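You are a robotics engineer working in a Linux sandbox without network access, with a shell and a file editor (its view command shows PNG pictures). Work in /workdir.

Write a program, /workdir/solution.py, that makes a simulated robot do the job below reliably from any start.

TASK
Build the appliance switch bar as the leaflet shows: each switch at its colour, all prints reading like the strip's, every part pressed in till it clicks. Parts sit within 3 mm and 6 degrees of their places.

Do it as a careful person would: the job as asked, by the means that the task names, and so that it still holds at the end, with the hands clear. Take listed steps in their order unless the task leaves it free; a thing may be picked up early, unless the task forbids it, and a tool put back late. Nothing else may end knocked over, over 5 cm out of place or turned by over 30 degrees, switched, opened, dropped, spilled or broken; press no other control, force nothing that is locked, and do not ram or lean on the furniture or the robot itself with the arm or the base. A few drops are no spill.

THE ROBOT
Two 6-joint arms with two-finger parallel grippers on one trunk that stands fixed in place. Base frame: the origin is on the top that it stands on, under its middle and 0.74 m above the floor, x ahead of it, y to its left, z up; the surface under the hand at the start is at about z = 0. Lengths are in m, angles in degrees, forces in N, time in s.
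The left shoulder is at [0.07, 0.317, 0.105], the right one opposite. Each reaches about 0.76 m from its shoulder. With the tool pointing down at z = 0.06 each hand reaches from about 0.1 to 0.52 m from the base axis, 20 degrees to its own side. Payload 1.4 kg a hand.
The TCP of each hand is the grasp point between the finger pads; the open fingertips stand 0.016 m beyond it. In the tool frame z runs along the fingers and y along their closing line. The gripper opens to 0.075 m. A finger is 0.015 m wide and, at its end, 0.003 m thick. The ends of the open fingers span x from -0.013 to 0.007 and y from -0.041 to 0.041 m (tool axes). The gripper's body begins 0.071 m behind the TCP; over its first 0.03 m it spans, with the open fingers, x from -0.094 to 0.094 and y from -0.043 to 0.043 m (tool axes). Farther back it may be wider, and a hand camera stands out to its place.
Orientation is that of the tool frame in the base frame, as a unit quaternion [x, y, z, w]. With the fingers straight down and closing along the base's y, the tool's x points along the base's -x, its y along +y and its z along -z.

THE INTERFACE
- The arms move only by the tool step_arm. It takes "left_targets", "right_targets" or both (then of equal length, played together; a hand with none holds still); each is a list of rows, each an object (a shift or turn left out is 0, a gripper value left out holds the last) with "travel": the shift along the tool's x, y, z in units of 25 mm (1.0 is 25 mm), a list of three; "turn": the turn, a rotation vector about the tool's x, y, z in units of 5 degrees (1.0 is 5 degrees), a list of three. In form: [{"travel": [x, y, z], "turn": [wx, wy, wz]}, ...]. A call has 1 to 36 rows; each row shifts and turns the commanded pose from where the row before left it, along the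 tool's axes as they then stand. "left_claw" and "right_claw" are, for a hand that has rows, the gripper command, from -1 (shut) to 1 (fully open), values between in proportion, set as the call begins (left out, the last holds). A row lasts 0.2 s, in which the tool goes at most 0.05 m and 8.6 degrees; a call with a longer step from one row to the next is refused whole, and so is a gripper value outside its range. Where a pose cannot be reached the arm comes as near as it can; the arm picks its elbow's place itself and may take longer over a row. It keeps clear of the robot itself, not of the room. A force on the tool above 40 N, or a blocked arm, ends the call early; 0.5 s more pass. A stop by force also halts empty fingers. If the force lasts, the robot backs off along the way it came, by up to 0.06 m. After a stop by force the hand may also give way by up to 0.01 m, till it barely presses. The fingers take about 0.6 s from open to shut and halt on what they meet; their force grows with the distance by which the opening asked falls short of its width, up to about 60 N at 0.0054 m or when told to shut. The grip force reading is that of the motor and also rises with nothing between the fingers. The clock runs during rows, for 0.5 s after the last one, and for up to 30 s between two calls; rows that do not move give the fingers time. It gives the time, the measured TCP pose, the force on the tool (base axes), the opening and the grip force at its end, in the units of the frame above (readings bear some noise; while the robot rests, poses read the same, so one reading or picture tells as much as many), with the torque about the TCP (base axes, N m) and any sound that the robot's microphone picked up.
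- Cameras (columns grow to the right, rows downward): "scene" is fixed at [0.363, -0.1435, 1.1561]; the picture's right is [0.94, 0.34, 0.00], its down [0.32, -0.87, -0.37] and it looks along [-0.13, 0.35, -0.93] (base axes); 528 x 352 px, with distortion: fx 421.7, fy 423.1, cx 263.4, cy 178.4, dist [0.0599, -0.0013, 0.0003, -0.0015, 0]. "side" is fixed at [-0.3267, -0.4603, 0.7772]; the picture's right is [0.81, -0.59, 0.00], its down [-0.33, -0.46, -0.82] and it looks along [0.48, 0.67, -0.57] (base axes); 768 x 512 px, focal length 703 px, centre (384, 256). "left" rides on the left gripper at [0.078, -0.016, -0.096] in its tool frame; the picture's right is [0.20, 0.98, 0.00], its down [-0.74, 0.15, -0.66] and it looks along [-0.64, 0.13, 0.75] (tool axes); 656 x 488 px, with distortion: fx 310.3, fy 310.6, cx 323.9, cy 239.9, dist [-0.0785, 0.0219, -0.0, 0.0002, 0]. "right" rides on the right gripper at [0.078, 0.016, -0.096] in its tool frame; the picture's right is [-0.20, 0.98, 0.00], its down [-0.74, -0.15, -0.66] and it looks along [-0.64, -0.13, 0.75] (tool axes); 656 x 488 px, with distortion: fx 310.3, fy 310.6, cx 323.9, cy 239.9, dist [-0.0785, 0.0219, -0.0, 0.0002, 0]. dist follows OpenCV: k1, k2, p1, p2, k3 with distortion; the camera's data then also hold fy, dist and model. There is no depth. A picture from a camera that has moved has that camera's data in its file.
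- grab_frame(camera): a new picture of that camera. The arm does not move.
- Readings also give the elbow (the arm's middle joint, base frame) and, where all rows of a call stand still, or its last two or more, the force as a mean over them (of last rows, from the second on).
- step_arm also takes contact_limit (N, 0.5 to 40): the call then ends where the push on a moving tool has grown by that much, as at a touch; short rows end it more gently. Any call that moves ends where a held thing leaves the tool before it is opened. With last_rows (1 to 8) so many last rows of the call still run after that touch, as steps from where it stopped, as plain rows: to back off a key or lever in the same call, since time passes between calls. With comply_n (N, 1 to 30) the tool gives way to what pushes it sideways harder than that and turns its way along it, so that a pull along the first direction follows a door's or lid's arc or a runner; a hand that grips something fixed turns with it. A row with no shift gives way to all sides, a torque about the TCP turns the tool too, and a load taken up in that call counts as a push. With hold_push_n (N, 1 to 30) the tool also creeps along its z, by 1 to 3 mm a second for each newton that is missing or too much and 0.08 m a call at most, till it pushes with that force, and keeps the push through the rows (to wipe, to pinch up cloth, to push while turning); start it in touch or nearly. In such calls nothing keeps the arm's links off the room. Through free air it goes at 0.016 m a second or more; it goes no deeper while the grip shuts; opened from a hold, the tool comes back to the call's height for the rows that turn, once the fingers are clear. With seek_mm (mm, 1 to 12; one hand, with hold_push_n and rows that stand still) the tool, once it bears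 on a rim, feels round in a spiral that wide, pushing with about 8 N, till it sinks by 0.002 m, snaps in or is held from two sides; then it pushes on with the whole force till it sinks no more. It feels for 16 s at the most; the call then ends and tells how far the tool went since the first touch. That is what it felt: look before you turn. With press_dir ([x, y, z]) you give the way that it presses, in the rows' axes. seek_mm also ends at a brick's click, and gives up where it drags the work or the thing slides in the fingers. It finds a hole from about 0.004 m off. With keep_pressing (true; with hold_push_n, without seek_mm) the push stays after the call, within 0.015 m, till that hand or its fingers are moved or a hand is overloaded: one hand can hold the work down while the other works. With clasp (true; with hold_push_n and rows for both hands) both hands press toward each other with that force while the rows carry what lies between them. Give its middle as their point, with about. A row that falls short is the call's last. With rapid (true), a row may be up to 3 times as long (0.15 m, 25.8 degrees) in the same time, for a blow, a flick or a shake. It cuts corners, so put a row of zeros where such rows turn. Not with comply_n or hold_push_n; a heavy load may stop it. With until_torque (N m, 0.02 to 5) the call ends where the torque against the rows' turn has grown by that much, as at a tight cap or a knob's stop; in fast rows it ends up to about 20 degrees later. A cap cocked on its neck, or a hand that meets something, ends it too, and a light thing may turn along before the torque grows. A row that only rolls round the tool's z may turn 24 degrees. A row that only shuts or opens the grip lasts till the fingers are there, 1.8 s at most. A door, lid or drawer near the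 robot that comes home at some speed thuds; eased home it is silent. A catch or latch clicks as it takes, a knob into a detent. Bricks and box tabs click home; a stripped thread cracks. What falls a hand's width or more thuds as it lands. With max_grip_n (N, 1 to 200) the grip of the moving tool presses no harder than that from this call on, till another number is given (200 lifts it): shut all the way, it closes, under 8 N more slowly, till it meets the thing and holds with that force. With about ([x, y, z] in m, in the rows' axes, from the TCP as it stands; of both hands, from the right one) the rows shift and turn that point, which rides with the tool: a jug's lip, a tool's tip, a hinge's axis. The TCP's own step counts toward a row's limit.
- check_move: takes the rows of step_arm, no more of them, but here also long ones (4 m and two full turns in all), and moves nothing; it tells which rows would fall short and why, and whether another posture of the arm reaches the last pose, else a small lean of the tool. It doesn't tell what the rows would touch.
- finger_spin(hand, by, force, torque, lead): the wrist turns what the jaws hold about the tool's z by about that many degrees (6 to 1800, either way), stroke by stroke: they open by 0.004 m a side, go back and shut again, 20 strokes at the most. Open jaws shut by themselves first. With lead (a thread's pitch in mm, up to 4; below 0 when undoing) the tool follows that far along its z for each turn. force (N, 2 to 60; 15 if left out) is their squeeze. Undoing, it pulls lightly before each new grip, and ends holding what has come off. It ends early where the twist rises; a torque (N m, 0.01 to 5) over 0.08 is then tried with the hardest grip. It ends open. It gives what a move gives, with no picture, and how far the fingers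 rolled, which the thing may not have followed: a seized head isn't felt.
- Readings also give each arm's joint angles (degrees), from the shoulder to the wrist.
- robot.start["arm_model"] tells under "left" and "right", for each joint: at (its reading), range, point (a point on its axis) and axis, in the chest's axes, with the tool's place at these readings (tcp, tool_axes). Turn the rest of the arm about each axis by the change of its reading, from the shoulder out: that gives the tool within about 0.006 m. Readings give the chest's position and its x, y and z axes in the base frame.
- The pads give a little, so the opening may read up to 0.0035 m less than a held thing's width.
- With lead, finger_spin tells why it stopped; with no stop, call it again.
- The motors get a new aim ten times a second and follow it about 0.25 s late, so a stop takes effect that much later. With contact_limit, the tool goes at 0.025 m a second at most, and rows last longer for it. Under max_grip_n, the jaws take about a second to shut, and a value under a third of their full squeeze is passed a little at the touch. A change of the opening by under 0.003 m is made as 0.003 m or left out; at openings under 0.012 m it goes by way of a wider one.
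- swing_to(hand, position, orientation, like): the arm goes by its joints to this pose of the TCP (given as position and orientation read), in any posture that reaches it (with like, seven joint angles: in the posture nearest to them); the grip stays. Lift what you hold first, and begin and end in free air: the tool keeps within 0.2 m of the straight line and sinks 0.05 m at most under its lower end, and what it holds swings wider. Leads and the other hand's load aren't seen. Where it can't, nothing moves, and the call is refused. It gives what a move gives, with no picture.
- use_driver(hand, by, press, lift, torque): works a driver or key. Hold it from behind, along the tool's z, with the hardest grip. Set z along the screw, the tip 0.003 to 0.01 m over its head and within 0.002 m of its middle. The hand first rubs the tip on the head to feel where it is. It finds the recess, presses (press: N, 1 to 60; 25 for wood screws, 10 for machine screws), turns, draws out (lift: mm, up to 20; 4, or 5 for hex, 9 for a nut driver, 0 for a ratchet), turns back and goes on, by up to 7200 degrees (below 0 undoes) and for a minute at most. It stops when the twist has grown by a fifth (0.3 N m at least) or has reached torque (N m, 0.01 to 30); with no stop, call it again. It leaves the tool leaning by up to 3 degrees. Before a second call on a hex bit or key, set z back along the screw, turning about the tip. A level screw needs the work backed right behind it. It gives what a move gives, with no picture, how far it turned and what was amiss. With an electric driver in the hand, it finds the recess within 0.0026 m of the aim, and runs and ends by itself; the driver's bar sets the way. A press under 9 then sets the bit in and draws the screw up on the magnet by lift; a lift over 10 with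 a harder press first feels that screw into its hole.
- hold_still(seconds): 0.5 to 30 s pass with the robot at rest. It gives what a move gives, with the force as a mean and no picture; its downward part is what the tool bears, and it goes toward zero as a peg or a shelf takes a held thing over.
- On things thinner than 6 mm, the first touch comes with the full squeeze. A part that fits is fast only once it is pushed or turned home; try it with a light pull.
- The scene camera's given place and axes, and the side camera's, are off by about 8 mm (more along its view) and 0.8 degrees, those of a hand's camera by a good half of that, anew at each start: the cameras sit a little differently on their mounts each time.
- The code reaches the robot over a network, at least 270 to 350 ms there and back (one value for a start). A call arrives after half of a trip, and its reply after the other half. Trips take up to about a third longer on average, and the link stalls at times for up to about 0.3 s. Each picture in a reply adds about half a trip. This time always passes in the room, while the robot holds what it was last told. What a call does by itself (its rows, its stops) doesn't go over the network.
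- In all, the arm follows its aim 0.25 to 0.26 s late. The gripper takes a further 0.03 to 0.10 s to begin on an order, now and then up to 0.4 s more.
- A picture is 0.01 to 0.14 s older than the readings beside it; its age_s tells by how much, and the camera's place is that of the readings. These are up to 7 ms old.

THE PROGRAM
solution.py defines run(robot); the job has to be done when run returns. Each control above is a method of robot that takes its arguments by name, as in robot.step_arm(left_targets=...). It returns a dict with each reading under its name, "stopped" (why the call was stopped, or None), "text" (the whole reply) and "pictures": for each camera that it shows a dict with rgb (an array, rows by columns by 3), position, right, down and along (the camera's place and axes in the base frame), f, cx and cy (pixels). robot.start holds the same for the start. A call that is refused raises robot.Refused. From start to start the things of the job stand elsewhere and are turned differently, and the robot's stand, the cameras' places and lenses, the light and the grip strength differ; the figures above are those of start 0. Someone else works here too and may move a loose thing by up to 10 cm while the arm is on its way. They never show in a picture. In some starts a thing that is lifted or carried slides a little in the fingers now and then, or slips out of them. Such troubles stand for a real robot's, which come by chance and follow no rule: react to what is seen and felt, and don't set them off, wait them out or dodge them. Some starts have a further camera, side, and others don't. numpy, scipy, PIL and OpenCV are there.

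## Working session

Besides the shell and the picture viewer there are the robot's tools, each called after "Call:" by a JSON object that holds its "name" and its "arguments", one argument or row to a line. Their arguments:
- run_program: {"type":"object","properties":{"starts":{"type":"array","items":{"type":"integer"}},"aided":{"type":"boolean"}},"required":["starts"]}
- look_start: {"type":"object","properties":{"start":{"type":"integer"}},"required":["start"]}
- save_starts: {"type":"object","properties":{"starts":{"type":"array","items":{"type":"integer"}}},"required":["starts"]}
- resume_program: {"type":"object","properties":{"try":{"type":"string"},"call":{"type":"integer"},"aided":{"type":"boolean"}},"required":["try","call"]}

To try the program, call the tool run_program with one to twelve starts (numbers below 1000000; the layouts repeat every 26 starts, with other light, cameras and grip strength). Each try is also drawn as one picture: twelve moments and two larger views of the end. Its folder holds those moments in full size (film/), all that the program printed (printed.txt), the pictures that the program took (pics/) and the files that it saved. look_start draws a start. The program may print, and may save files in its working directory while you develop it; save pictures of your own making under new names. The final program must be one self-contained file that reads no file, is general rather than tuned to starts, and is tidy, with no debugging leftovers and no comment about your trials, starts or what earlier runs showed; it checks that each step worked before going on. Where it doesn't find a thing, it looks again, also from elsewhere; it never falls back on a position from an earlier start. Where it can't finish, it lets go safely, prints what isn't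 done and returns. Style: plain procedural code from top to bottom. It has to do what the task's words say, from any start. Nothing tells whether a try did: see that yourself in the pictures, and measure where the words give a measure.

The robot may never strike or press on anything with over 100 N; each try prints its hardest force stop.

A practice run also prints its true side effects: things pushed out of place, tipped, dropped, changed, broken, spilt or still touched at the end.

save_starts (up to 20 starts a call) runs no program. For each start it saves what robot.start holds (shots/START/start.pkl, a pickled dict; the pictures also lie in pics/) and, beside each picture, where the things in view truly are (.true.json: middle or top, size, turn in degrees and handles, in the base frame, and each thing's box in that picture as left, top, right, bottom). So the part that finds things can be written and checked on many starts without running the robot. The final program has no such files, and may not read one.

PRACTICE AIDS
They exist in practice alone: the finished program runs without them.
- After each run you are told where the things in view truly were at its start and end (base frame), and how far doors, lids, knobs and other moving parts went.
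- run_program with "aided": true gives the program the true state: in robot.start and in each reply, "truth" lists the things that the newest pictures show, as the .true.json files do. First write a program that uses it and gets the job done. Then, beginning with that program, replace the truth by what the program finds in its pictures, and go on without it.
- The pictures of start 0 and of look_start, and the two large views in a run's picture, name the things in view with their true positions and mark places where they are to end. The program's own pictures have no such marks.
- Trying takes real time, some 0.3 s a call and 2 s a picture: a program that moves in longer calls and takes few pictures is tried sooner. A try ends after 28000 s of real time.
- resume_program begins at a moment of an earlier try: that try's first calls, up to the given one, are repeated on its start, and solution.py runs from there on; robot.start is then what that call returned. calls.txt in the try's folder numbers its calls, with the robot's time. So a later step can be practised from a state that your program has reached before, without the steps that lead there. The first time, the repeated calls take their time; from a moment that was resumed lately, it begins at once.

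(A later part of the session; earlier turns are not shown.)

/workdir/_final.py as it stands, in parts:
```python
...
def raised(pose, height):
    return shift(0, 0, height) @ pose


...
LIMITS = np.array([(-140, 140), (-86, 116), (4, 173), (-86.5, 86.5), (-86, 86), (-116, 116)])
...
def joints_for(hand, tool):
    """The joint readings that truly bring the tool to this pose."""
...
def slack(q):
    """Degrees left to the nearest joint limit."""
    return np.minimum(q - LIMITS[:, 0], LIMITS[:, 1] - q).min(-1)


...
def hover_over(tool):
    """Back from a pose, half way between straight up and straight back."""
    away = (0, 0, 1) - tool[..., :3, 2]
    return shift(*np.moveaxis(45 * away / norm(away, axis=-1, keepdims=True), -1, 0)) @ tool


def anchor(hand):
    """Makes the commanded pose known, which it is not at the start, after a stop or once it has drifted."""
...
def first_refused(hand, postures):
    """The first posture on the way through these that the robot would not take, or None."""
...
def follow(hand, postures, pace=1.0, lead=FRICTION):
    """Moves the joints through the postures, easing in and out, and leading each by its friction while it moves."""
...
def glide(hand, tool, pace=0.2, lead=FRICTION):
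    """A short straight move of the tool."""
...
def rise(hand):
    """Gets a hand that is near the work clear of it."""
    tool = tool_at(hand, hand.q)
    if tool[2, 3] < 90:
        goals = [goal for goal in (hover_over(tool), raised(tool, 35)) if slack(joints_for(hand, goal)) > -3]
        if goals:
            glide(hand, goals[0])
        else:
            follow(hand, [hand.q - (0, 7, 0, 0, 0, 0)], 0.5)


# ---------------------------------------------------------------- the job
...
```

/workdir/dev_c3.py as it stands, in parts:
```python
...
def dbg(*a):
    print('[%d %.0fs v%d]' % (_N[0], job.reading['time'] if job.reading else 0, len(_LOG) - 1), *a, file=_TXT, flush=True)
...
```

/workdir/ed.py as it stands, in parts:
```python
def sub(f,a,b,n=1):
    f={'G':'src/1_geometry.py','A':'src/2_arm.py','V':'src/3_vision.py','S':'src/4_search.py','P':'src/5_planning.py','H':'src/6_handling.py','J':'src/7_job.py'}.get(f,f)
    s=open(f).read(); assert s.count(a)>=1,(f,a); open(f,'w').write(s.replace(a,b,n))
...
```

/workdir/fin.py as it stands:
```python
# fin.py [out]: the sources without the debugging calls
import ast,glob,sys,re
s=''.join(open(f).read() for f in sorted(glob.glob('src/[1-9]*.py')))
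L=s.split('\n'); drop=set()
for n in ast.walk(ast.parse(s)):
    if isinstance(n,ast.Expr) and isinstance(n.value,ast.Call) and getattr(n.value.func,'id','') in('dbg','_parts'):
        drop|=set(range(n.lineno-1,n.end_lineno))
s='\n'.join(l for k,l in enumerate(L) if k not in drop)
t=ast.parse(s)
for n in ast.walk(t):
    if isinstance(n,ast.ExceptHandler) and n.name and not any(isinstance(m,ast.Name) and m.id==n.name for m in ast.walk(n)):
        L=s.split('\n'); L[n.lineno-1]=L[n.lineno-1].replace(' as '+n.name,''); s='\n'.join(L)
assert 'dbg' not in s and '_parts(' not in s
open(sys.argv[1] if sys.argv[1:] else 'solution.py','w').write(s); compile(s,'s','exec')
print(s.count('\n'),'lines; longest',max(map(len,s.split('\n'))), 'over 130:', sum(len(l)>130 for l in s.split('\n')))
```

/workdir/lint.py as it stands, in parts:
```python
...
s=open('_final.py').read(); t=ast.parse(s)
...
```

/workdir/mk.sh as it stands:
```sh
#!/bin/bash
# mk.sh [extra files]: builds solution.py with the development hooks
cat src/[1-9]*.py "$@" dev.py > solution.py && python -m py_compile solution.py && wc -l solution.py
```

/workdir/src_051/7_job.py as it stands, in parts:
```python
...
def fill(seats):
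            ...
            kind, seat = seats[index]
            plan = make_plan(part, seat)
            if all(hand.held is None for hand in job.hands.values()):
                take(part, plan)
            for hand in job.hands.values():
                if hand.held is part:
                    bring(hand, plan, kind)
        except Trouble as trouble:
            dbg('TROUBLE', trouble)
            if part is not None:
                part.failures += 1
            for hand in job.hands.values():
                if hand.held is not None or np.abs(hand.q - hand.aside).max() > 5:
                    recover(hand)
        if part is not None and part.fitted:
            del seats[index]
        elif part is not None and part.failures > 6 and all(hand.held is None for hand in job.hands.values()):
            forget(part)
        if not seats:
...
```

```bash
cd /workdir; cat fn.sh; . ./fn.sh; f 051_start167 109 118 'look|hold|refit' 190 | head -70
```

```text
f () 
{ 
    awk -v a=$2 -v b=$3 '{ if (match($0,/ v[0-9]+\]/)) { v=substr($0,RSTART+2,RLENGTH-3)+0; if (v>=a && v<=b) print } }' runs/$1/dev.txt | grep -vE "${4:-look|   part}" | cut -c1-${5:-120}
}
[530 1077s v109]   line [0.8, -0.9, -0.5, -0.4, -0.4, -0.2] True
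[532 1079s v110]   line [-0.2, 0.6, -0.3, -0.0, -0.0, 0.2] True
[533 1082s v110]    enter 12.2 reached 11.3 [ 1.  -0.2] [0.9, 0.7, -0.1]
[534 1085s v110]    enter -1 reached 1.6 [ 0.  -0.8] [0.8, -1.2, 2.5]
[535 1087s v110]    push 5 f 6.6 moved [ 0.2 -0.5  1.9]
[536 1089s v110]    push 10 f 8.8 moved [ 0.4 -0.5  1.7]
[537 1089s v110]   REPLY step_arm None | ['heard: snap'] ['heard']
[537 1091s v110]    push 15 f 13.8 moved [ 0.3 -0.6  0.4]
[538 1093s v110]   FITTED fuse 10 of 10
[540 1099s v110] PICK fuse at [ -80.9 -157.1   12.5] left cost 1 from [ 1.  -0.   0.3] x [ 0.3  0.  -1. ]
[542 1103s v110]   REFUSED [ 76. -19. 138.  70.   5. -40.] goal [ 76. -20. 135.  74.   5. -40.]
[542 1103s v110] TROUBLE no clear way for the arm
[543 1104s v110] SHOVE fuse [ -80.9 -157.1   12.5] left [-34.8  34.5   0. ]
[545 1108s v110]   REFUSED [ 84.  -8. 131.  78.  -8. -56.] goal [ 88. -11. 136.  80.   4. -51.]
[546 1108s v110]   REFUSED [ 87. -10. 137.  78.   4. -51.] goal [ 88. -11. 136.  80.   4. -51.]
[546 1108s v110] TROUBLE no clear way for the arm
[554 1120s v112] PICK module at [ -81.9 -157.3   12.2] left cost 1 from [ 1.  -0.  -0.2] x [-0.2  0.  -1. ]
[556 1123s v112]   REFUSED [ 41. -38. 140.  75. -18. -70.] goal [ 43. -38. 141.  75. -18. -73.]
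[556 1123s v112] TROUBLE no clear way for the arm
[557 1124s v112] PICK module at [ -81.9 -157.3   12.2] left cost 8 from [ 0.9 -0.  -0.4] x [-0.4  0.  -0.9]
[559 1127s v112]   REFUSED [ 25. -37. 140.  79. -28. -88.] goal [ 26. -37. 141.  79. -28. -91.]
[559 1127s v112] TROUBLE no clear way for the arm
[560 1128s v112] SHOVE module [ -81.9 -157.3   12.2] left [-26.8  41.1   0. ]
[562 1132s v112]   REFUSED [ 83.   4. 138.  69.   4. -38.] goal [ 83.   0. 130.  81.   4. -38.]
[562 1132s v112] TROUBLE no clear way for the arm
[563 1133s v112] SHOVE module [ -81.9 -157.3   12.2] left [-31.8  37.3   0. ]
[564 1133s v112]   REFUSED [ 43. -28. 147.  75.   8.  93.] goal [ 44. -29. 139.  84.   8.  94.]
[564 1133s v112] TROUBLE no clear way for the arm
[565 1137s v112] SHOVE module [ -81.9 -157.3   12.2] left [-29.3  39.3   0. ]
[566 1137s v112]   REFUSED [115.  -7. 140.  78.  16. -28.] goal [115.  -7. 140.  78.  16. -28.]
[566 1137s v112] TROUBLE no clear way for the arm
[567 1142s v112] SHOVE module [ -81.9 -157.3   12.2] left [-34.9  34.4   0. ]
[568 1142s v112]   REFUSED [ 83. -20. 143.  77.   1. -74.] goal [ 83. -21. 138.  82.   1. -74.]
[568 1142s v112] TROUBLE no clear way for the arm
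[569 1147s v112] SHOVE module [ -81.9 -157.3   12.2] left [-27.4  40.6   0. ]
[570 1147s v112]   REFUSED [116.   1. 132.  83.   8. -61.] goal [118.  -4. 139.  82.  12. -60.]
[570 1147s v112] TROUBLE no clear way for the arm
[575 1155s v113] NOGRASP module [ -81.9 -156.6   12.3] 0
[575 1155s v113] SHOVE module [ -81.9 -156.6   12.3] left [-38.8  30.    0. ]
[579 1165s v114] PICK fuse at [ -81.6 -155.8   12.2] left cost 8 from [ 1.  -0.   0.1] x [-0.1  0.   1. ]
[581 1168s v114]   REFUSED [ 31. -37. 143.  76.  -1.  95.] goal [ 31. -38. 141.  79.  -1.  95.]
[581 1168s v114] TROUBLE no clear way for the arm
[583 1170s v114]   REPLY step_arm stopped in row 4 (left hand): the arm was blocked (arm near the robot's body); the commanded pose is now the measured one | ['stops so far: 1', "stopped in 
[583 1171s v114] TROUBLE in recovery the arm was stopped: stopped in row 4 (left hand): the arm was blocked (arm near the robot's body); the commanded pose is now the measured one
[584 1171s v114]   REPLY step_arm None | ['stops so far: 1'] ['stops so far']
[585 1172s v114]   REPLY swing_to None | ['stops so far: 1'] ['stops so far']
[586 1173s v114]   REPLY step_arm None | ['stops so far: 1'] ['stops so far']
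[586 1175s v114] SHOVE fuse [ -81.6 -155.8   12.2] left [-36.4  32.9   0. ]
[587 1175s v114]   REPLY step_arm None | ['stops so far: 1'] ['stops so far']
[589 1178s v114]   REPLY step_arm None | ['stops so far: 1'] ['stops so far']
[591 1181s v115]   REPLY step_arm None | ['stops so far: 1'] ['stops so far']
[592 1186s v115]   REPLY step_arm None | ['stops so far: 1'] ['stops so far']
[593 1187s v115]   REPLY step_arm None | ['stops so far: 1'] ['stops so far']
[594 1191s v115]   REPLY step_arm None | ['stops so far: 1'] ['stops so far']
[595 1195s v115]   REPLY step_arm None | ['stops so far: 1'] ['stops so far']
[596 1196s v116] PICK fuse at [-117.8 -136.4   12.2] left cost 1 from [ 0.7 -0.   0.7] x [ 0.7  0.  -0.7]
[597 1196s v116]   REPLY step_arm None | ['stops so far: 1'] ['stops so far']
[599 1199s v116]   REPLY step_arm None | ['stops so far: 1'] ['stops so far']
[601 1208s v117]   REPLY step_arm None | ['stops so far: 1'] ['stops so far']
[601 1212s v117]   arrive [-0.2  0.   2.5] dq [-0.1  0.  -0.5  0.9 -0.  -0.2] q [ 96.  10. 134.  65.  25. -40.] gap [11.2] [0.4, -0.8, -0.4]
[602 1212s v117]   REPLY step_arm None | ['stops so far: 1'] ['stops so far']
[603 1214s v117]   REPLY step_arm None | ['stops so far: 1'] ['stops so far']
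[604 1215s v117]   REPLY step_arm None | ['stops so far: 1'] ['stops so far']
[604 1217s v117]   grip [-0.4 -0.  -0.6] w 36.8 of 38 56.3
[605 1217s v117]   REPLY step_arm None | ['stops so far: 1'] ['stops so far']
[606 1220s v118] PLACE fuse [-260.   -80.    22.2] [0. 0. 1.] False 1000
[608 1220s v118]   REPLY step_arm None | ['stops so far: 1'] ['stops so far']
```

```bash
cd /workdir; cat ed.py; cat > _e.py <<'EOF'
from ed import *
sub('H','''    if tool[2, 3] < 90:
        goals = [goal for goal in (hover_over(tool), raised(tool, 35)) if slack(joints_for(hand, goal)) > -3]
        if goals:
            glide(hand, goals[0])
        else:
            follow(hand, [hand.q - (0, 7, 0, 0, 0, 0)], 0.5)
''','''    if tool[2, 3] < 90:
        anchor(hand)
        for goal in (hover_over(tool), raised(tool, 35)):
            q = joints_for(hand, goal)
            if slack(q) > -3 and first_refused(hand, [np.clip(q, LIMITS[:, 0], LIMITS[:, 1])]) is None:
                return glide(hand, goal)
        follow(hand, [hand.q - (0, 7, 0, 0, 0, 0)], 0.5)
''')
sub('J','''            dbg('TROUBLE', trouble)
''','''            dbg('TROUBLE', trouble)
            print("Trying again, as %s." % trouble)
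''')
EOF
python _e.py; python fin.py _final.py; python lint.py; ./mk.sh; rm -rf runs/00* runs/01* 2>/dev/null; du -sh runs
```

```text
def sub(f,a,b,n=1):
    f={'G':'src/1_geometry.py','A':'src/2_arm.py','V':'src/3_vision.py','S':'src/4_search.py','P':'src/5_planning.py','H':'src/6_handling.py','J':'src/7_job.py'}.get(f,f)
    s=open(f).read(); assert s.count(a)>=1,(f,a); open(f,'w').write(s.replace(a,b,n))
def cut(f,a,b,new):
    f={'G':'src/1_geometry.py','A':'src/2_arm.py','V':'src/3_vision.py','S':'src/4_search.py','P':'src/5_planning.py','H':'src/6_handling.py','J':'src/7_job.py'}.get(f,f)
    s=open(f).read(); i=s.index(a); j=s.index(b,i+1) if b else len(s); open(f,'w').write(s[:i]+new+s[j:])
1977 lines; longest 120 over 130: 0
unused top {'_', 'run'}
attrs never read set()
2043 solution.py
21G	runs
```

Call:
{"name": "run_program", "arguments": {
  "starts": [220,221,222,223,224,225,226,227,228,229,230,231]
}}

```text
start 220: the program ran to its end; ended at 1181 s after 568 calls; force stops 0; side effects: none; picture: runs/053_start220/film.png
truly, at the start (base frame, m): cable grommet middle [0.201, 0.227, 0.008], turned 150.0 degrees; cable grommet middle [0.272, -0.008, 0.008], turned -129.0 degrees; grid frame middle [0.42, 0.465, 0.017], turned -90.0 degrees; red oven switch module middle [0.209, 0.04, 0.012], turned 20.0 degrees; blue fridge switch module middle [0.153, 0.629, 0.012], turned -72.0 degrees; green washer switch module middle [0.318, 0.545, 0.012], turned 60.0 degrees; yellow hood switch module middle [0.228, 0.634, 0.012], turned -3.0 degrees; fuse module middle [0.179, 0.378, 0.012], turned -17.0 degrees; fuse module middle [0.345, 0.693, 0.012], turned -73.0 degrees; fuse module middle [0.323, -0.07, 0.012], turned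 -96.0 degrees; fuse module middle [0.1, 0.7, 0.012], turned 47.0 degrees; clip-on face plate middle [0.42, 0.155, 0.017], turned -90.0 degrees; red tap valve middle [0.415, -0.25, 0.035], turned -90.0 degrees; cross handle middle [0.33, -0.265, 0.007], turned -100.0 degrees; blue tap valve middle [0.415, -0.18, 0.035], turned -90.0 degrees; spout bush middle [0.33, -0.175, 0.011], turned -90.0 degrees
truly, at the end (base frame, m): cable grommet middle [0.285, 0.25, 0.024], turned 149.0 degrees; grid frame middle [0.285, 0.31, 0.053], turned -90.0 degrees; red oven switch module middle [0.285, 0.401, 0.053], turned -90.0 degrees; blue fridge switch module middle [0.285, 0.349, 0.053], turned -90.0 degrees; green washer switch module middle [0.285, 0.297, 0.053], turned -90.0 degrees; yellow hood switch module middle [0.285, 0.245, 0.053], turned -90.0 degrees; fuse module middle [0.285, 0.375, 0.052], turned -90.0 degrees; fuse module middle [0.285, 0.323, 0.052], turned -90.0 degrees; fuse module middle [0.285, 0.219, 0.052], turned -90.0 degrees; fuse module middle [0.285, 0.271, 0.052], turned -90.0 degrees; clip-on face plate middle [0.285, 0.31, 0.062], turned -90.0 degrees; pillar base ring middle [0.245, -0.275, 0.004], turned -90.0 degrees; cross handle middle [0.33, -0.265, 0.007], turned -100.0 degrees; blue index button middle [0.245, -0.2, 0.008], turned -90.0 degrees; spout bush middle [0.33, -0.175, 0.011], turned -90.0 degrees; red tap valve middle [0.415, -0.25, 0.035], turned -90.0 degrees
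Trying again, as the place is taken.

start 221: the program ran to its end; ended at 1227 s after 615 calls; force stops 0; side effects: none; picture: runs/053_start221/film.png
truly, at the start (base frame, m): cable grommet middle [0.246, -0.063, 0.008], turned 52.0 degrees; cable grommet middle [0.337, 0.002, 0.008], turned -151.0 degrees; grid frame middle [0.42, 0.465, 0.017], turned -90.0 degrees; red oven switch module middle [0.202, 0.155, 0.012], turned 113.0 degrees; blue fridge switch module middle [0.288, 0.535, 0.012], turned 135.0 degrees; green washer switch module middle [0.359, 0.493, 0.012], turned -13.0 degrees; yellow hood switch module middle [0.229, 0.73, 0.012], turned -177.0 degrees; fuse module middle [0.105, 0.556, 0.012], turned -6.0 degrees; fuse module middle [0.372, 0.646, 0.012], turned -80.0 degrees; fuse module middle [0.29, 0.063, 0.012], turned -107.0 degrees; fuse module middle [0.165, 0.319, 0.012], turned -41.0 degrees; clip-on face plate middle [0.42, 0.155, 0.017], turned -90.0 degrees; red tap valve middle [0.415, -0.25, 0.035], turned -90.0 degrees; cross handle middle [0.33, -0.265, 0.007], turned -100.0 degrees; blue tap valve middle [0.415, -0.18, 0.035], turned -90.0 degrees; spout bush middle [0.33, -0.175, 0.011], turned -90.0 degrees
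truly, at the end (base frame, m): cable grommet middle [0.285, 0.37, 0.024], turned 131.0 degrees; cable grommet middle [0.285, 0.25, 0.024], turned -106.0 degrees; grid frame middle [0.285, 0.31, 0.053], turned -90.0 degrees; red oven switch module middle [0.285, 0.401, 0.053], turned -90.0 degrees; blue fridge switch module middle [0.285, 0.349, 0.053], turned -90.0 degrees; green washer switch module middle [0.285, 0.297, 0.053], turned -90.0 degrees; yellow hood switch module middle [0.285, 0.245, 0.053], turned -90.0 degrees; fuse module middle [0.285, 0.375, 0.052], turned -90.0 degrees; fuse module middle [0.285, 0.323, 0.052], turned -90.0 degrees; fuse module middle [0.285, 0.219, 0.052], turned -90.0 degrees; fuse module middle [0.285, 0.271, 0.052], turned -90.0 degrees; clip-on face plate middle [0.285, 0.31, 0.062], turned -90.0 degrees; pillar base ring middle [0.245, -0.275, 0.004], turned -90.0 degrees; cross handle middle [0.33, -0.265, 0.007], turned -100.0 degrees; blue index button middle [0.245, -0.2, 0.008], turned -90.0 degrees; spout bush middle [0.33, -0.175, 0.011], turned -90.0 degrees
Trying again, as the arm was stopped: stopped in row 9 (left hand): the held thing left the tool; the commanded pose is now the measured one.

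start 222: the program ran to its end; ended at 1256 s after 601 calls; force stops 0; side effects: none; picture: runs/053_start222/film.png
truly, at the start (base frame, m): cable grommet middle [0.027, 0.094, 0.008], turned -73.0 degrees; cable grommet middle [0.139, -0.019, 0.008], turned -61.0 degrees; grid frame middle [0.37, 0.315, 0.017], turned -90.0 degrees; red oven switch module middle [0.281, -0.135, 0.012], turned 142.0 degrees; blue fridge switch module middle [0.223, 0.477, 0.012], turned 146.0 degrees; green washer switch module middle [0.157, 0.303, 0.012], turned -46.0 degrees; yellow hood switch module middle [0.291, 0.547, 0.012], turned -3.0 degrees; fuse module middle [0.098, 0.488, 0.012], turned -155.0 degrees; fuse module middle [0.278, 0.341, 0.012], turned -172.0 degrees; fuse module middle [0.317, 0.089, 0.012], turned -18.0 degrees; fuse module middle [0.035, 0.565, 0.012], turned 130.0 degrees; clip-on face plate middle [0.37, 0.005, 0.017], turned -90.0 degrees; blue tap valve middle [0.365, -0.33, 0.035], turned -90.0 degrees; red tap valve middle [0.365, -0.4, 0.035], turned -90.0 degrees; spout bush middle [0.28, -0.325, 0.011], turned -90.0 degrees; leaflet middle [0.534, 0.425, 0.133], turned -90.0 degrees
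truly, at the end (base frame, m): cable grommet middle [0.235, 0.22, 0.024], turned 46.0 degrees; cable grommet middle [0.235, 0.1, 0.024], turned 15.0 degrees; grid frame middle [0.235, 0.16, 0.053], turned -90.0 degrees; red oven switch module middle [0.235, 0.251, 0.053], turned -90.0 degrees; blue fridge switch module middle [0.235, 0.199, 0.053], turned -90.0 degrees; green washer switch module middle [0.235, 0.147, 0.053], turned -90.0 degrees; yellow hood switch module middle [0.235, 0.095, 0.053], turned -90.0 degrees; fuse module middle [0.235, 0.173, 0.052], turned -90.0 degrees; fuse module middle [0.235, 0.225, 0.052], turned -90.0 degrees; fuse module middle [0.235, 0.069, 0.052], turned -90.0 degrees; fuse module middle [0.235, 0.121, 0.052], turned -90.0 degrees; clip-on face plate middle [0.235, 0.16, 0.062], turned -90.0 degrees; spout bush middle [0.28, -0.325, 0.011], turned -90.0 degrees; valve shroud middle [0.205, -0.275, 0.017], turned -90.0 degrees; blue tap valve middle [0.365, -0.33, 0.035], turned -90.0 degrees; blue index button middle [0.195, -0.35, 0.008], turned -90.0 degrees

start 223: the program ran to its end; ended at 1202 s after 590 calls; force stops 0; side effects: none; picture: runs/053_start223/film.png
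truly, at the start (base frame, m): cable grommet middle [0.228, -0.212, 0.008], turned -10.0 degrees; cable grommet middle [0.212, -0.131, 0.008], turned -151.0 degrees; grid frame middle [0.37, 0.315, 0.017], turned -90.0 degrees; red oven switch module middle [0.157, 0.05, 0.012], turned 24.0 degrees; blue fridge switch module middle [0.211, 0.503, 0.012], turned -143.0 degrees; green washer switch module middle [0.067, 0.535, 0.012], turned 3.0 degrees; yellow hood switch module middle [0.324, 0.551, 0.012], turned 64.0 degrees; fuse module middle [0.311, 0.143, 0.012], turned -5.0 degrees; fuse module middle [0.127, 0.526, 0.012], turned 84.0 degrees; fuse module middle [0.122, -0.076, 0.012], turned -6.0 degrees; fuse module middle [0.104, 0.428, 0.012], turned -148.0 degrees; clip-on face plate middle [0.37, 0.005, 0.017], turned -90.0 degrees; blue tap valve middle [0.365, -0.33, 0.035], turned -90.0 degrees; red tap valve middle [0.365, -0.4, 0.035], turned -90.0 degrees; spout bush middle [0.28, -0.325, 0.011], turned -90.0 degrees; leaflet middle [0.534, 0.425, 0.133], turned -90.0 degrees
truly, at the end (base frame, m): cable grommet middle [0.235, 0.22, 0.024], turned 6.0 degrees; cable grommet middle [0.235, 0.1, 0.024], turned -92.0 degrees; grid frame middle [0.235, 0.16, 0.053], turned -90.0 degrees; red oven switch module middle [0.235, 0.251, 0.053], turned -90.0 degrees; blue fridge switch module middle [0.235, 0.199, 0.053], turned -90.0 degrees; green washer switch module middle [0.235, 0.147, 0.053], turned -90.0 degrees; yellow hood switch module middle [0.235, 0.095, 0.053], turned -90.0 degrees; fuse module middle [0.235, 0.069, 0.052], turned -90.0 degrees; fuse module middle [0.235, 0.173, 0.052], turned -90.0 degrees; fuse module middle [0.235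, 0.121, 0.052], turned -90.0 degrees; fuse module middle [0.235, 0.225, 0.052], turned -90.0 degrees; clip-on face plate middle [0.235, 0.16, 0.062], turned -90.0 degrees; spout bush middle [0.28, -0.325, 0.011], turned -90.0 degrees; valve shroud middle [0.205, -0.275, 0.017], turned -90.0 degrees; blue tap valve middle [0.365, -0.33, 0.035], turned -90.0 degrees; blue index button middle [0.195, -0.35, 0.008], turned -90.0 degrees
Trying again, as no clear way for the arm.
Trying again, as no clear way for the arm.

start 224: the program ran to its end; ended at 1336 s after 657 calls; force stops 0; side effects: none; picture: runs/053_start224/film.png
truly, at the start (base frame, m): cable grommet middle [0.145, 0.23, 0.008], turned 62.0 degrees; cable grommet middle [0.211, 0.227, 0.008], turned 52.0 degrees; grid frame middle [0.42, 0.465, 0.017], turned -90.0 degrees; red oven switch module middle [0.084, 0.062, 0.012], turned 78.0 degrees; blue fridge switch module middle [0.275, 0.573, 0.012], turned 180.0 degrees; green washer switch module middle [0.394, 0.688, 0.012], turned -106.0 degrees; yellow hood switch module middle [0.189, 0.542, 0.012], turned -128.0 degrees; fuse module middle [0.166, 0.442, 0.012], turned -179.0 degrees; fuse module middle [0.183, 0.633, 0.012], turned 93.0 degrees; fuse module middle [0.435, -0.03, 0.012], turned -170.0 degrees; fuse module middle [0.285, 0.75, 0.012], turned 108.0 degrees; clip-on face plate middle [0.42, 0.155, 0.017], turned -90.0 degrees; red tap valve middle [0.415, -0.25, 0.035], turned -90.0 degrees; cross handle middle [0.33, -0.265, 0.007], turned -100.0 degrees; blue tap valve middle [0.415, -0.18, 0.035], turned -90.0 degrees; spout bush middle [0.33, -0.175, 0.011], turned -90.0 degrees
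truly, at the end (base frame, m): cable grommet middle [0.285, 0.37, 0.024], turned -74.0 degrees; cable grommet middle [0.285, 0.25, 0.024], turned 51.0 degrees; grid frame middle [0.285, 0.31, 0.053], turned -90.0 degrees; red oven switch module middle [0.285, 0.401, 0.053], turned -90.0 degrees; blue fridge switch module middle [0.285, 0.349, 0.053], turned -90.0 degrees; green washer switch module middle [0.285, 0.297, 0.053], turned -90.0 degrees; yellow hood switch module middle [0.285, 0.245, 0.053], turned -90.0 degrees; fuse module middle [0.285, 0.375, 0.052], turned -90.0 degrees; fuse module middle [0.285, 0.323, 0.052], turned -90.0 degrees; fuse module middle [0.285, 0.219, 0.052], turned -90.0 degrees; fuse module middle [0.285, 0.271, 0.052], turned -90.0 degrees; clip-on face plate middle [0.285, 0.31, 0.062], turned -90.0 degrees; pillar base ring middle [0.245, -0.275, 0.004], turned -90.0 degrees; cross handle middle [0.33, -0.265, 0.007], turned -100.0 degrees; blue index button middle [0.245, -0.2, 0.008], turned -90.0 degrees; spout bush middle [0.33, -0.175, 0.011], turned -90.0 degrees

start 225: the program ran to its end; ended at 1528 s after 745 calls; force stops 0; side effects: none; picture: runs/053_start225/film.png
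truly, at the start (base frame, m): cable grommet middle [0.415, -0.299, 0.008], turned -47.0 degrees; cable grommet middle [0.191, -0.089, 0.008], turned 111.0 degrees; grid frame middle [0.42, 0.265, 0.017], turned -90.0 degrees; red oven switch module middle [0.339, -0.287, 0.012], turned -149.0 degrees; blue fridge switch module middle [0.294, 0.294, 0.012], turned 23.0 degrees; green washer switch module middle [0.167, 0.305, 0.012], turned -98.0 degrees; yellow hood switch module middle [0.428, 0.53, 0.012], turned -71.0 degrees; fuse module middle [0.144, 0.218, 0.012], turned -156.0 degrees; fuse module middle [0.135, 0.134, 0.012], turned 82.0 degrees; fuse module middle [0.279, -0.072, 0.012], turned 174.0 degrees; fuse module middle [0.262, 0.466, 0.012], turned 89.0 degrees; clip-on face plate middle [0.419, -0.05, 0.017], turned -91.0 degrees; blue tap valve middle [0.415, -0.38, 0.035], turned -90.0 degrees; spout bush middle [0.33, -0.375, 0.011], turned -90.0 degrees; valve shroud middle [0.255, -0.325, 0.017], turned -90.0 degrees; red tap valve middle [0.415, -0.45, 0.035], turned -90.0 degrees
truly, at the end (base frame, m): cable grommet middle [0.285, 0.17, 0.024], turned 173.0 degrees; cable grommet middle [0.285, 0.05, 0.024], turned -173.0 degrees; grid frame middle [0.285, 0.11, 0.053], turned -90.0 degrees; red oven switch module middle [0.285, 0.201, 0.053], turned -90.0 degrees; blue fridge switch module middle [0.285, 0.149, 0.053], turned -90.0 degrees; green washer switch module middle [0.285, 0.097, 0.053], turned -90.0 degrees; yellow hood switch module middle [0.285, 0.045, 0.053], turned -90.0 degrees; fuse module middle [0.285, 0.175, 0.052], turned -90.0 degrees; fuse module middle [0.285, 0.071, 0.052], turned -90.0 degrees; fuse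 module middle [0.285, 0.019, 0.052], turned -90.0 degrees; fuse module middle [0.285, 0.123, 0.052], turned -90.0 degrees; clip-on face plate middle [0.285, 0.11, 0.062], turned -90.0 degrees; valve shroud middle [0.255, -0.325, 0.017], turned -90.0 degrees; spout bush middle [0.33, -0.375, 0.011], turned -90.0 degrees; blue index button middle [0.245, -0.4, 0.008], turned -90.0 degrees; blue tap valve middle [0.415, -0.38, 0.035], turned -90.0 degrees
Trying again, as the arm was stopped: stopped in row 9 (left hand): the held thing left the tool; the commanded pose is now the measured one.
Trying again, as no clear way for the arm.
Trying again, as the part has left the fingers.

start 226: the program ran to its end; ended at 1236 s after 610 calls; force stops 0; side effects: none; picture: runs/053_start226/film.png
truly, at the start (base frame, m): cable grommet middle [0.269, -0.035, 0.008], turned -57.0 degrees; cable grommet middle [0.327, 0.089, 0.008], turned -161.0 degrees; grid frame middle [0.42, 0.465, 0.017], turned -90.0 degrees; red oven switch module middle [0.259, 0.082, 0.012], turned 168.0 degrees; blue fridge switch module middle [0.337, 0.606, 0.012], turned 158.0 degrees; green washer switch module middle [0.284, 0.686, 0.012], turned -102.0 degrees; yellow hood switch module middle [0.275, 0.517, 0.012], turned 30.0 degrees; fuse module middle [0.139, 0.472, 0.012], turned 46.0 degrees; fuse module middle [0.414, 0.669, 0.012], turned -2.0 degrees; fuse module middle [0.363, -0.077, 0.012], turned 57.0 degrees; fuse module middle [0.251, 0.592, 0.012], turned 48.0 degrees; clip-on face plate middle [0.42, 0.155, 0.017], turned -90.0 degrees; red tap valve middle [0.415, -0.25, 0.035], turned -90.0 degrees; cross handle middle [0.33, -0.265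, 0.007], turned -100.0 degrees; blue tap valve middle [0.415, -0.18, 0.035], turned -90.0 degrees; spout bush middle [0.33, -0.175, 0.011], turned -90.0 degrees
truly, at the end (base frame, m): cable grommet middle [0.285, 0.37, 0.024], turned 3.0 degrees; cable grommet middle [0.285, 0.25, 0.024], turned -115.0 degrees; grid frame middle [0.285, 0.31, 0.053], turned -90.0 degrees; red oven switch module middle [0.285, 0.401, 0.053], turned -90.0 degrees; blue fridge switch module middle [0.285, 0.349, 0.053], turned -90.0 degrees; green washer switch module middle [0.285, 0.297, 0.053], turned -90.0 degrees; yellow hood switch module middle [0.285, 0.245, 0.053], turned -90.0 degrees; fuse module middle [0.285, 0.375, 0.052], turned -90.0 degrees; fuse module middle [0.285, 0.271, 0.052], turned -90.0 degrees; fuse module middle [0.285, 0.219, 0.052], turned -90.0 degrees; fuse module middle [0.285, 0.323, 0.052], turned -90.0 degrees; clip-on face plate middle [0.285, 0.31, 0.062], turned -90.0 degrees; pillar base ring middle [0.245, -0.275, 0.004], turned -90.0 degrees; cross handle middle [0.33, -0.265, 0.007], turned -100.0 degrees; blue index button middle [0.245, -0.2, 0.008], turned -90.0 degrees; spout bush middle [0.33, -0.175, 0.011], turned -90.0 degrees

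start 227: the program ran to its end; ended at 1204 s after 590 calls; force stops 0; side effects: none; picture: runs/053_start227/film.png
truly, at the start (base frame, m): cable grommet middle [0.169, 0.238, 0.008], turned 169.0 degrees; cable grommet middle [0.286, 0.03, 0.008], turned -85.0 degrees; grid frame middle [0.42, 0.465, 0.017], turned -90.0 degrees; red oven switch module middle [0.343, -0.048, 0.012], turned -95.0 degrees; blue fridge switch module middle [0.206, 0.314, 0.012], turned 167.0 degrees; green washer switch module middle [0.28, 0.702, 0.012], turned -45.0 degrees; yellow hood switch module middle [0.039, 0.613, 0.012], turned 172.0 degrees; fuse module middle [0.236, 0.532, 0.012], turned 59.0 degrees; fuse module middle [0.135, 0.621, 0.012], turned -3.0 degrees; fuse module middle [0.255, 0.109, 0.012], turned -18.0 degrees; fuse module middle [0.306, 0.563, 0.012], turned 75.0 degrees; clip-on face plate middle [0.42, 0.155, 0.017], turned -90.0 degrees; red tap valve middle [0.415, -0.25, 0.035], turned -90.0 degrees; cross handle middle [0.33, -0.265, 0.007], turned -100.0 degrees; blue tap valve middle [0.415, -0.18, 0.035], turned -90.0 degrees; spout bush middle [0.33, -0.175, 0.011], turned -90.0 degrees
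truly, at the end (base frame, m): cable grommet middle [0.285, 0.25, 0.024], turned 156.0 degrees; cable grommet middle [0.285, 0.37, 0.024], turned -43.0 degrees; grid frame middle [0.285, 0.31, 0.053], turned -90.0 degrees; red oven switch module middle [0.285, 0.401, 0.053], turned -90.0 degrees; blue fridge switch module middle [0.285, 0.349, 0.053], turned -90.0 degrees; green washer switch module middle [0.285, 0.297, 0.053], turned -90.0 degrees; yellow hood switch module middle [0.285, 0.245, 0.053], turned -90.0 degrees; fuse module middle [0.285, 0.375, 0.052], turned -90.0 degrees; fuse module middle [0.285, 0.271, 0.052], turned -90.0 degrees; fuse module middle [0.285, 0.219, 0.052], turned -90.0 degrees; fuse module middle [0.285, 0.323, 0.052], turned -90.0 degrees; clip-on face plate middle [0.285, 0.31, 0.062], turned -90.0 degrees; pillar base ring middle [0.245, -0.275, 0.004], turned -90.0 degrees; cross handle middle [0.33, -0.265, 0.007], turned -100.0 degrees; blue index button middle [0.245, -0.2, 0.008], turned -90.0 degrees; spout bush middle [0.33, -0.175, 0.011], turned -90.0 degrees
Trying again, as the arm was stopped: stopped in row 7 (left hand): the held thing left the tool; the commanded pose is now the measured one.

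start 228: the program ran to its end; ended at 1041 s after 516 calls; force stops 0; side effects: none; picture: runs/053_start228/film.png
truly, at the start (base frame, m): cable grommet middle [0.217, 0.251, 0.008], turned 15.0 degrees; cable grommet middle [0.172, 0.136, 0.008], turned 107.0 degrees; grid frame middle [0.42, 0.465, 0.017], turned -90.0 degrees; red oven switch module middle [0.362, 0.298, 0.012], turned 177.0 degrees; blue fridge switch module middle [0.125, 0.661, 0.012], turned -62.0 degrees; green washer switch module middle [0.262, 0.719, 0.012], turned 98.0 degrees; yellow hood switch module middle [0.224, 0.526, 0.012], turned -2.0 degrees; fuse module middle [0.324, 0.612, 0.012], turned -177.0 degrees; fuse module middle [0.209, 0.656, 0.012], turned -14.0 degrees; fuse module middle [0.281, 0.022, 0.012], turned -135.0 degrees; fuse module middle [0.372, 0.706, 0.012], turned -8.0 degrees; clip-on face plate middle [0.42, 0.155, 0.017], turned -90.0 degrees; red tap valve middle [0.415, -0.25, 0.035], turned -90.0 degrees; cross handle middle [0.33, -0.265, 0.007], turned -100.0 degrees; blue tap valve middle [0.415, -0.18, 0.035], turned -90.0 degrees; spout bush middle [0.33, -0.175, 0.011], turned -90.0 degrees
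truly, at the end (base frame, m): cable grommet middle [0.285, 0.25, 0.024], turned 15.0 degrees; cable grommet middle [0.285, 0.37, 0.024], turned 165.0 degrees; grid frame middle [0.285, 0.31, 0.053], turned -90.0 degrees; red oven switch module middle [0.285, 0.401, 0.053], turned -90.0 degrees; blue fridge switch module middle [0.285, 0.349, 0.053], turned -90.0 degrees; green washer switch module middle [0.285, 0.297, 0.053], turned -90.0 degrees; yellow hood switch module middle [0.285, 0.245, 0.053], turned -90.0 degrees; fuse module middle [0.285, 0.375, 0.052], turned -90.0 degrees; fuse module middle [0.285, 0.323, 0.052], turned -90.0 degrees; fuse module middle [0.285, 0.219, 0.052], turned -90.0 degrees; fuse module middle [0.285, 0.271, 0.052], turned -90.0 degrees; clip-on face plate middle [0.285, 0.31, 0.062], turned -90.0 degrees; pillar base ring middle [0.245, -0.275, 0.004], turned -90.0 degrees; cross handle middle [0.33, -0.265, 0.007], turned -100.0 degrees; blue index button middle [0.245, -0.2, 0.008], turned -90.0 degrees; spout bush middle [0.33, -0.175, 0.011], turned -90.0 degrees

start 229: the program ran to its end; ended at 1143 s after 568 calls; force stops 0; side effects: none; picture: runs/053_start229/film.png
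truly, at the start (base frame, m): cable grommet middle [0.357, 0.342, 0.008], turned -57.0 degrees; cable grommet middle [0.179, 0.218, 0.008], turned 100.0 degrees; grid frame middle [0.42, 0.465, 0.017], turned -90.0 degrees; red oven switch module middle [0.379, -0.122, 0.012], turned 13.0 degrees; blue fridge switch module middle [0.182, 0.367, 0.012], turned -112.0 degrees; green washer switch module middle [0.057, 0.649, 0.012], turned 59.0 degrees; yellow hood switch module middle [0.121, 0.474, 0.012], turned -107.0 degrees; fuse module middle [0.278, 0.509, 0.012], turned -80.0 degrees; fuse module middle [0.294, 0.716, 0.012], turned 121.0 degrees; fuse module middle [0.311, 0.044, 0.012], turned 179.0 degrees; fuse module middle [0.287, 0.587, 0.012], turned -139.0 degrees; clip-on face plate middle [0.42, 0.155, 0.017], turned -90.0 degrees; red tap valve middle [0.415, -0.25, 0.035], turned -90.0 degrees; cross handle middle [0.33, -0.265, 0.007], turned -100.0 degrees; blue tap valve middle [0.415, -0.18, 0.035], turned -90.0 degrees; spout bush middle [0.33, -0.175, 0.011], turned -90.0 degrees
truly, at the end (base frame, m): cable grommet middle [0.285, 0.37, 0.024], turned -57.0 degrees; cable grommet middle [0.285, 0.25, 0.024], turned 101.0 degrees; grid frame middle [0.285, 0.31, 0.053], turned -90.0 degrees; red oven switch module middle [0.285, 0.401, 0.053], turned -90.0 degrees; blue fridge switch module middle [0.285, 0.349, 0.053], turned -90.0 degrees; green washer switch module middle [0.285, 0.297, 0.053], turned -90.0 degrees; yellow hood switch module middle [0.285, 0.245, 0.053], turned -90.0 degrees; fuse module middle [0.285, 0.375, 0.052], turned -90.0 degrees; fuse module middle [0.285, 0.323, 0.052], turned -90.0 degrees; fuse module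 middle [0.285, 0.219, 0.052], turned -90.0 degrees; fuse module middle [0.285, 0.271, 0.052], turned -90.0 degrees; clip-on face plate middle [0.285, 0.31, 0.062], turned -90.0 degrees; pillar base ring middle [0.245, -0.275, 0.004], turned -90.0 degrees; cross handle middle [0.33, -0.265, 0.007], turned -100.0 degrees; blue index button middle [0.245, -0.2, 0.008], turned -90.0 degrees; spout bush middle [0.33, -0.175, 0.011], turned -90.0 degrees
Trying again, as the fingers did not get round the part.

start 230: the program ran to its end; ended at 1246 s after 615 calls; force stops 0; side effects: none; picture: runs/053_start230/film.png
truly, at the start (base frame, m): cable grommet middle [0.213, 0.157, 0.008], turned -133.0 degrees; cable grommet middle [0.413, -0.035, 0.008], turned -36.0 degrees; grid frame middle [0.423, 0.472, 0.017], turned -90.0 degrees; red oven switch module middle [0.271, -0.011, 0.012], turned -136.0 degrees; blue fridge switch module middle [0.218, 0.551, 0.012], turned -37.0 degrees; green washer switch module middle [0.301, 0.514, 0.012], turned 152.0 degrees; yellow hood switch module middle [0.221, 0.655, 0.012], turned -133.0 degrees; fuse module middle [0.305, 0.608, 0.012], turned -124.0 degrees; fuse module middle [0.37, 0.717, 0.012], turned -154.0 degrees; fuse module middle [0.077, 0.075, 0.012], turned -150.0 degrees; fuse module middle [0.142, 0.313, 0.012], turned 105.0 degrees; clip-on face plate middle [0.42, 0.155, 0.017], turned -90.0 degrees; red tap valve middle [0.415, -0.25, 0.035], turned -90.0 degrees; cross handle middle [0.33, -0.265, 0.007], turned -100.0 degrees; blue tap valve middle [0.415, -0.18, 0.035], turned -90.0 degrees; spout bush middle [0.33, -0.175, 0.011], turned -90.0 degrees
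truly, at the end (base frame, m): cable grommet middle [0.285, 0.25, 0.024], turned -147.0 degrees; cable grommet middle [0.285, 0.37, 0.024], turned 101.0 degrees; grid frame middle [0.285, 0.31, 0.053], turned -90.0 degrees; red oven switch module middle [0.285, 0.401, 0.053], turned -90.0 degrees; blue fridge switch module middle [0.285, 0.349, 0.053], turned -90.0 degrees; green washer switch module middle [0.285, 0.297, 0.053], turned -90.0 degrees; yellow hood switch module middle [0.285, 0.245, 0.053], turned -90.0 degrees; fuse module middle [0.285, 0.375, 0.052], turned -90.0 degrees; fuse module middle [0.285, 0.323, 0.052], turned -90.0 degrees; fuse module middle [0.285, 0.219, 0.052], turned -90.0 degrees; fuse module middle [0.285, 0.271, 0.052], turned -90.0 degrees; clip-on face plate middle [0.285, 0.31, 0.062], turned -90.0 degrees; pillar base ring middle [0.245, -0.275, 0.004], turned -90.0 degrees; cross handle middle [0.33, -0.265, 0.007], turned -100.0 degrees; blue index button middle [0.245, -0.2, 0.008], turned -90.0 degrees; spout bush middle [0.33, -0.175, 0.011], turned -90.0 degrees
Trying again, as the arm was stopped: stopped in row 8 (left hand): the held thing left the tool; the commanded pose is now the measured one.

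start 231: the program ran to its end; ended at 1238 s after 601 calls; force stops 0; side effects: none; picture: runs/053_start231/film.png
truly, at the start (base frame, m): cable grommet middle [0.13, 0.156, 0.008], turned 106.0 degrees; cable grommet middle [0.208, 0.163, 0.008], turned -177.0 degrees; grid frame middle [0.42, 0.465, 0.017], turned -90.0 degrees; red oven switch module middle [0.2, 0.039, 0.012], turned 72.0 degrees; blue fridge switch module middle [0.156, 0.263, 0.012], turned 30.0 degrees; green washer switch module middle [0.198, 0.353, 0.012], turned -84.0 degrees; yellow hood switch module middle [0.358, 0.693, 0.012], turned -165.0 degrees; fuse module middle [0.311, 0.548, 0.012], turned -12.0 degrees; fuse module middle [0.211, 0.453, 0.012], turned -83.0 degrees; fuse module middle [0.286, 0.071, 0.012], turned -97.0 degrees; fuse module middle [0.139, 0.576, 0.012], turned -169.0 degrees; clip-on face plate middle [0.421, 0.156, 0.017], turned -90.0 degrees; red tap valve middle [0.415, -0.25, 0.035], turned -90.0 degrees; cross handle middle [0.33, -0.265, 0.007], turned -100.0 degrees; blue tap valve middle [0.415, -0.18, 0.035], turned -90.0 degrees; spout bush middle [0.33, -0.175, 0.011], turned -90.0 degrees
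truly, at the end (base frame, m): cable grommet middle [0.285, 0.37, 0.024], turned 135.0 degrees; cable grommet middle [0.285, 0.25, 0.024], turned -177.0 degrees; grid frame middle [0.285, 0.31, 0.053], turned -90.0 degrees; red oven switch module middle [0.285, 0.401, 0.053], turned -90.0 degrees; blue fridge switch module middle [0.285, 0.349, 0.053], turned -90.0 degrees; green washer switch module middle [0.285, 0.297, 0.053], turned -90.0 degrees; yellow hood switch module middle [0.285, 0.245, 0.053], turned -90.0 degrees; fuse module middle [0.285, 0.375, 0.052], turned -90.0 degrees; fuse module middle [0.285, 0.323, 0.052], turned -90.0 degrees; fuse module middle [0.285, 0.219, 0.052], turned -90.0 degrees; fuse module middle [0.285, 0.271, 0.052], turned -90.0 degrees; clip-on face plate middle [0.285, 0.31, 0.062], turned -90.0 degrees; pillar base ring middle [0.245, -0.275, 0.004], turned -90.0 degrees; cross handle middle [0.33, -0.265, 0.007], turned -100.0 degrees; blue index button middle [0.245, -0.2, 0.008], turned -90.0 degrees; spout bush middle [0.33, -0.175, 0.011], turned -90.0 degrees
Trying again, as no clear way for the arm.
Trying again, as no clear way for the arm.
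Trying again, as no clear way for the arm.
```

```bash
cd /workdir; python sm.py 053; grep -n "did not get round" -B8 -A8 runs/053_start229/dev.txt | grep -v "   part" | cut -c1-200
```

```text
053_start220 .GRO .GRO .GRI ...GRE ...RED .lost@51 .!place is taken@54 ..BLU ..YEL ...FUS ..FUS ....FUS ...FUS .PLA  real time 681 cpu 49 mem 220 
053_start221 .b GRO .GRO .GRI ..lost@35 ...RED ..b GRE ....!slip@66 ....BLU ........YEL .FUS ...FUS ..FUS ..FUS .PLA  real time 706 cpu 55 mem 231 
053_start222 .GRO .GRO? press@26 .GRI ..BLU nograsp@40 ....RED .lost@58 shove@58 lost@60 ....GRE ...YEL ....FUS ..FUS ..FUS ..FUS .PLA  real time 730 cpu 61 mem 257 
053_start223 .GRO ..GRO? .GRI ..!no clear way for arm@44 .RED ..GRE ..YEL ...BLU ..FUS .!no clear way for arm@82 ..FUS ...FUS ....FUS .PLA  real time 710 cpu 65 mem 252 
053_start224 .GRO ..lost@26 ..recons .GRO .GRI ...b RED .....YEL ...BLU ......lost@93 ...GRE ..FUS ..FUS ..FUS ..FUS .PLA  real time 786 cpu 58 mem 249 
053_start225 .GRO ..!slip@26 .!no clear way for arm@28 .!has left fingers@30 ...lost@39 recons .GRO .GRI ...BLU ..GRE ...RED ...YEL? press@88 ...FUS ..FUS ......FUS ...FUS .PLA?@136 press@137  real time 836 cpu 61 mem 266 
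053_start226 .GRO .GRO .GRI ...YEL ...RED ....BLU ....GRE ...FUS ..FUS ...b FUS ..FUS .PLA  real time 678 cpu 41 mem 226 
053_start227 .GRO .GRO .GRI nograsp@37 shove@37 ...RED ..BLU ....YEL nograsp@68 .lost@69 ....GRE ..!slip@84 .FUS ..FUS ...FUS ..FUS .PLA  real time 679 cpu 55 mem 242 
053_start228 .GRO .GRO .GRI ..GRE ..YEL .recons ....RED ....BLU ..FUS ...FUS ..FUS ..FUS .PLA  real time 598 cpu 46 mem 231 
053_start229 .GRO .GRO .GRI ...BLU ...YEL ..GRE .!fingers did not get ro@55 ...RED ...FUS ..FUS ....FUS ....FUS .PLA  real time 649 cpu 48 mem 249 
053_start230 .GRO .GRO .GRI ...GRE ..b BLU .....RED ....YEL nograsp@75 .!slip@78 ..FUS shove@87 ..FUS ...FUS ....FUS .PLA  real time 724 cpu 60 mem 262 
053_start231 .GRO .GRO .GRI ..!no clear way for arm@28 ..GRE .!no clear way for arm@40 shove@40 !no clear way for arm@40 shove@40 lost@41 ....RED .....YEL ....BLU ....FUS ..FUS ..FUS ..FUS .PLA  real time 700 cpu 66 mem 232 
211-[264 517s v54]    push 15 f 13.4 moved [-1.4  0.6 -0.3]
212-[265 517s v54]   REPLY step_arm None | ['heard: snap'] ['heard']
213-[265 519s v54]    push 20 f 15.8 moved [-1.6  0.3 -1.5]
214-[266 522s v54]   FITTED green 6 of 6
215-[268 526s v54] PICK red at [433.2  89.1  13.4] left cost 12 from [ 0.8  0.6 -0. ] x [-0.6  0.8  0. ]
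216-[272 536s v55] look left at [409.1  92.1  70.5] q [-47.  35.  75.  38.  21.  22.] doubt [1.2 1.1 1.4 0.4 0.4 0.4] bias [ 0. -0.  0.  0.  0.  0.]
217-[272 536s v55]   refit True 0.91 red [-2.3 -1.9  0.   0.4 -0.5  0.6]
218-[273 540s v55]   arrive [-2.   0.5  0.6] dq [ 0.2 -0.3  0.3  0.1  0.1  0.3] q [-48.  39.  80.  29.  20.  21.] gap [5.7] [-1.3, 1.3, -0.9]
219:[276 544s v55] TROUBLE the fingers did not get round the part
220-[279 549s v55] PICK red at [435.2  89.3  12.2] left cost 12 from [ 0.8  0.6 -0. ] x [-0.6  0.8  0. ]
221-[282 552s v56] look left at [411.2  92.7  63.3] q [-47.  35.  76.  36.  21.  22.] doubt [1.2 1.1 1.4 0.4 0.4 0.4] bias [-0.  0.  0. -0. -0.  0.]
222-[282 552s v56]   refit True 0.97 red [-0.6 -0.4  0.8 -0.2  0.   0.2]
223-[284 558s v56]   arrive [-0.6  0.7  0.3] dq [ 0.  -0.  -0.1  0.2 -0.2  0. ] q [-49.  39.  79.  28.  20.  21.] gap [5.9] [-1.3, 0.7, 0.3]
224-[285 559s v56]   grip [-0.6  0.8  0.5] w 34.7 of 34.8 49.9
225-[287 562s v57] look left at [426.2  92.5  36.7] q [-49.  38.  77.  32.  20.  21.] doubt [1.3 1.1 1.4 0.4 0.4 0.4] bias [ 0. -0.  0.  0. -0. -0.]
226-[287 562s v57]   hold 0.84 0.85 n 193 w 34.7 [ 0.3  0.2 -0.6  0.2 -0.2  0.5]
227-[287 562s v57] PLACE red [360.   80.   12.3] [1.  0.  0.1] False 220.86203521450744
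```

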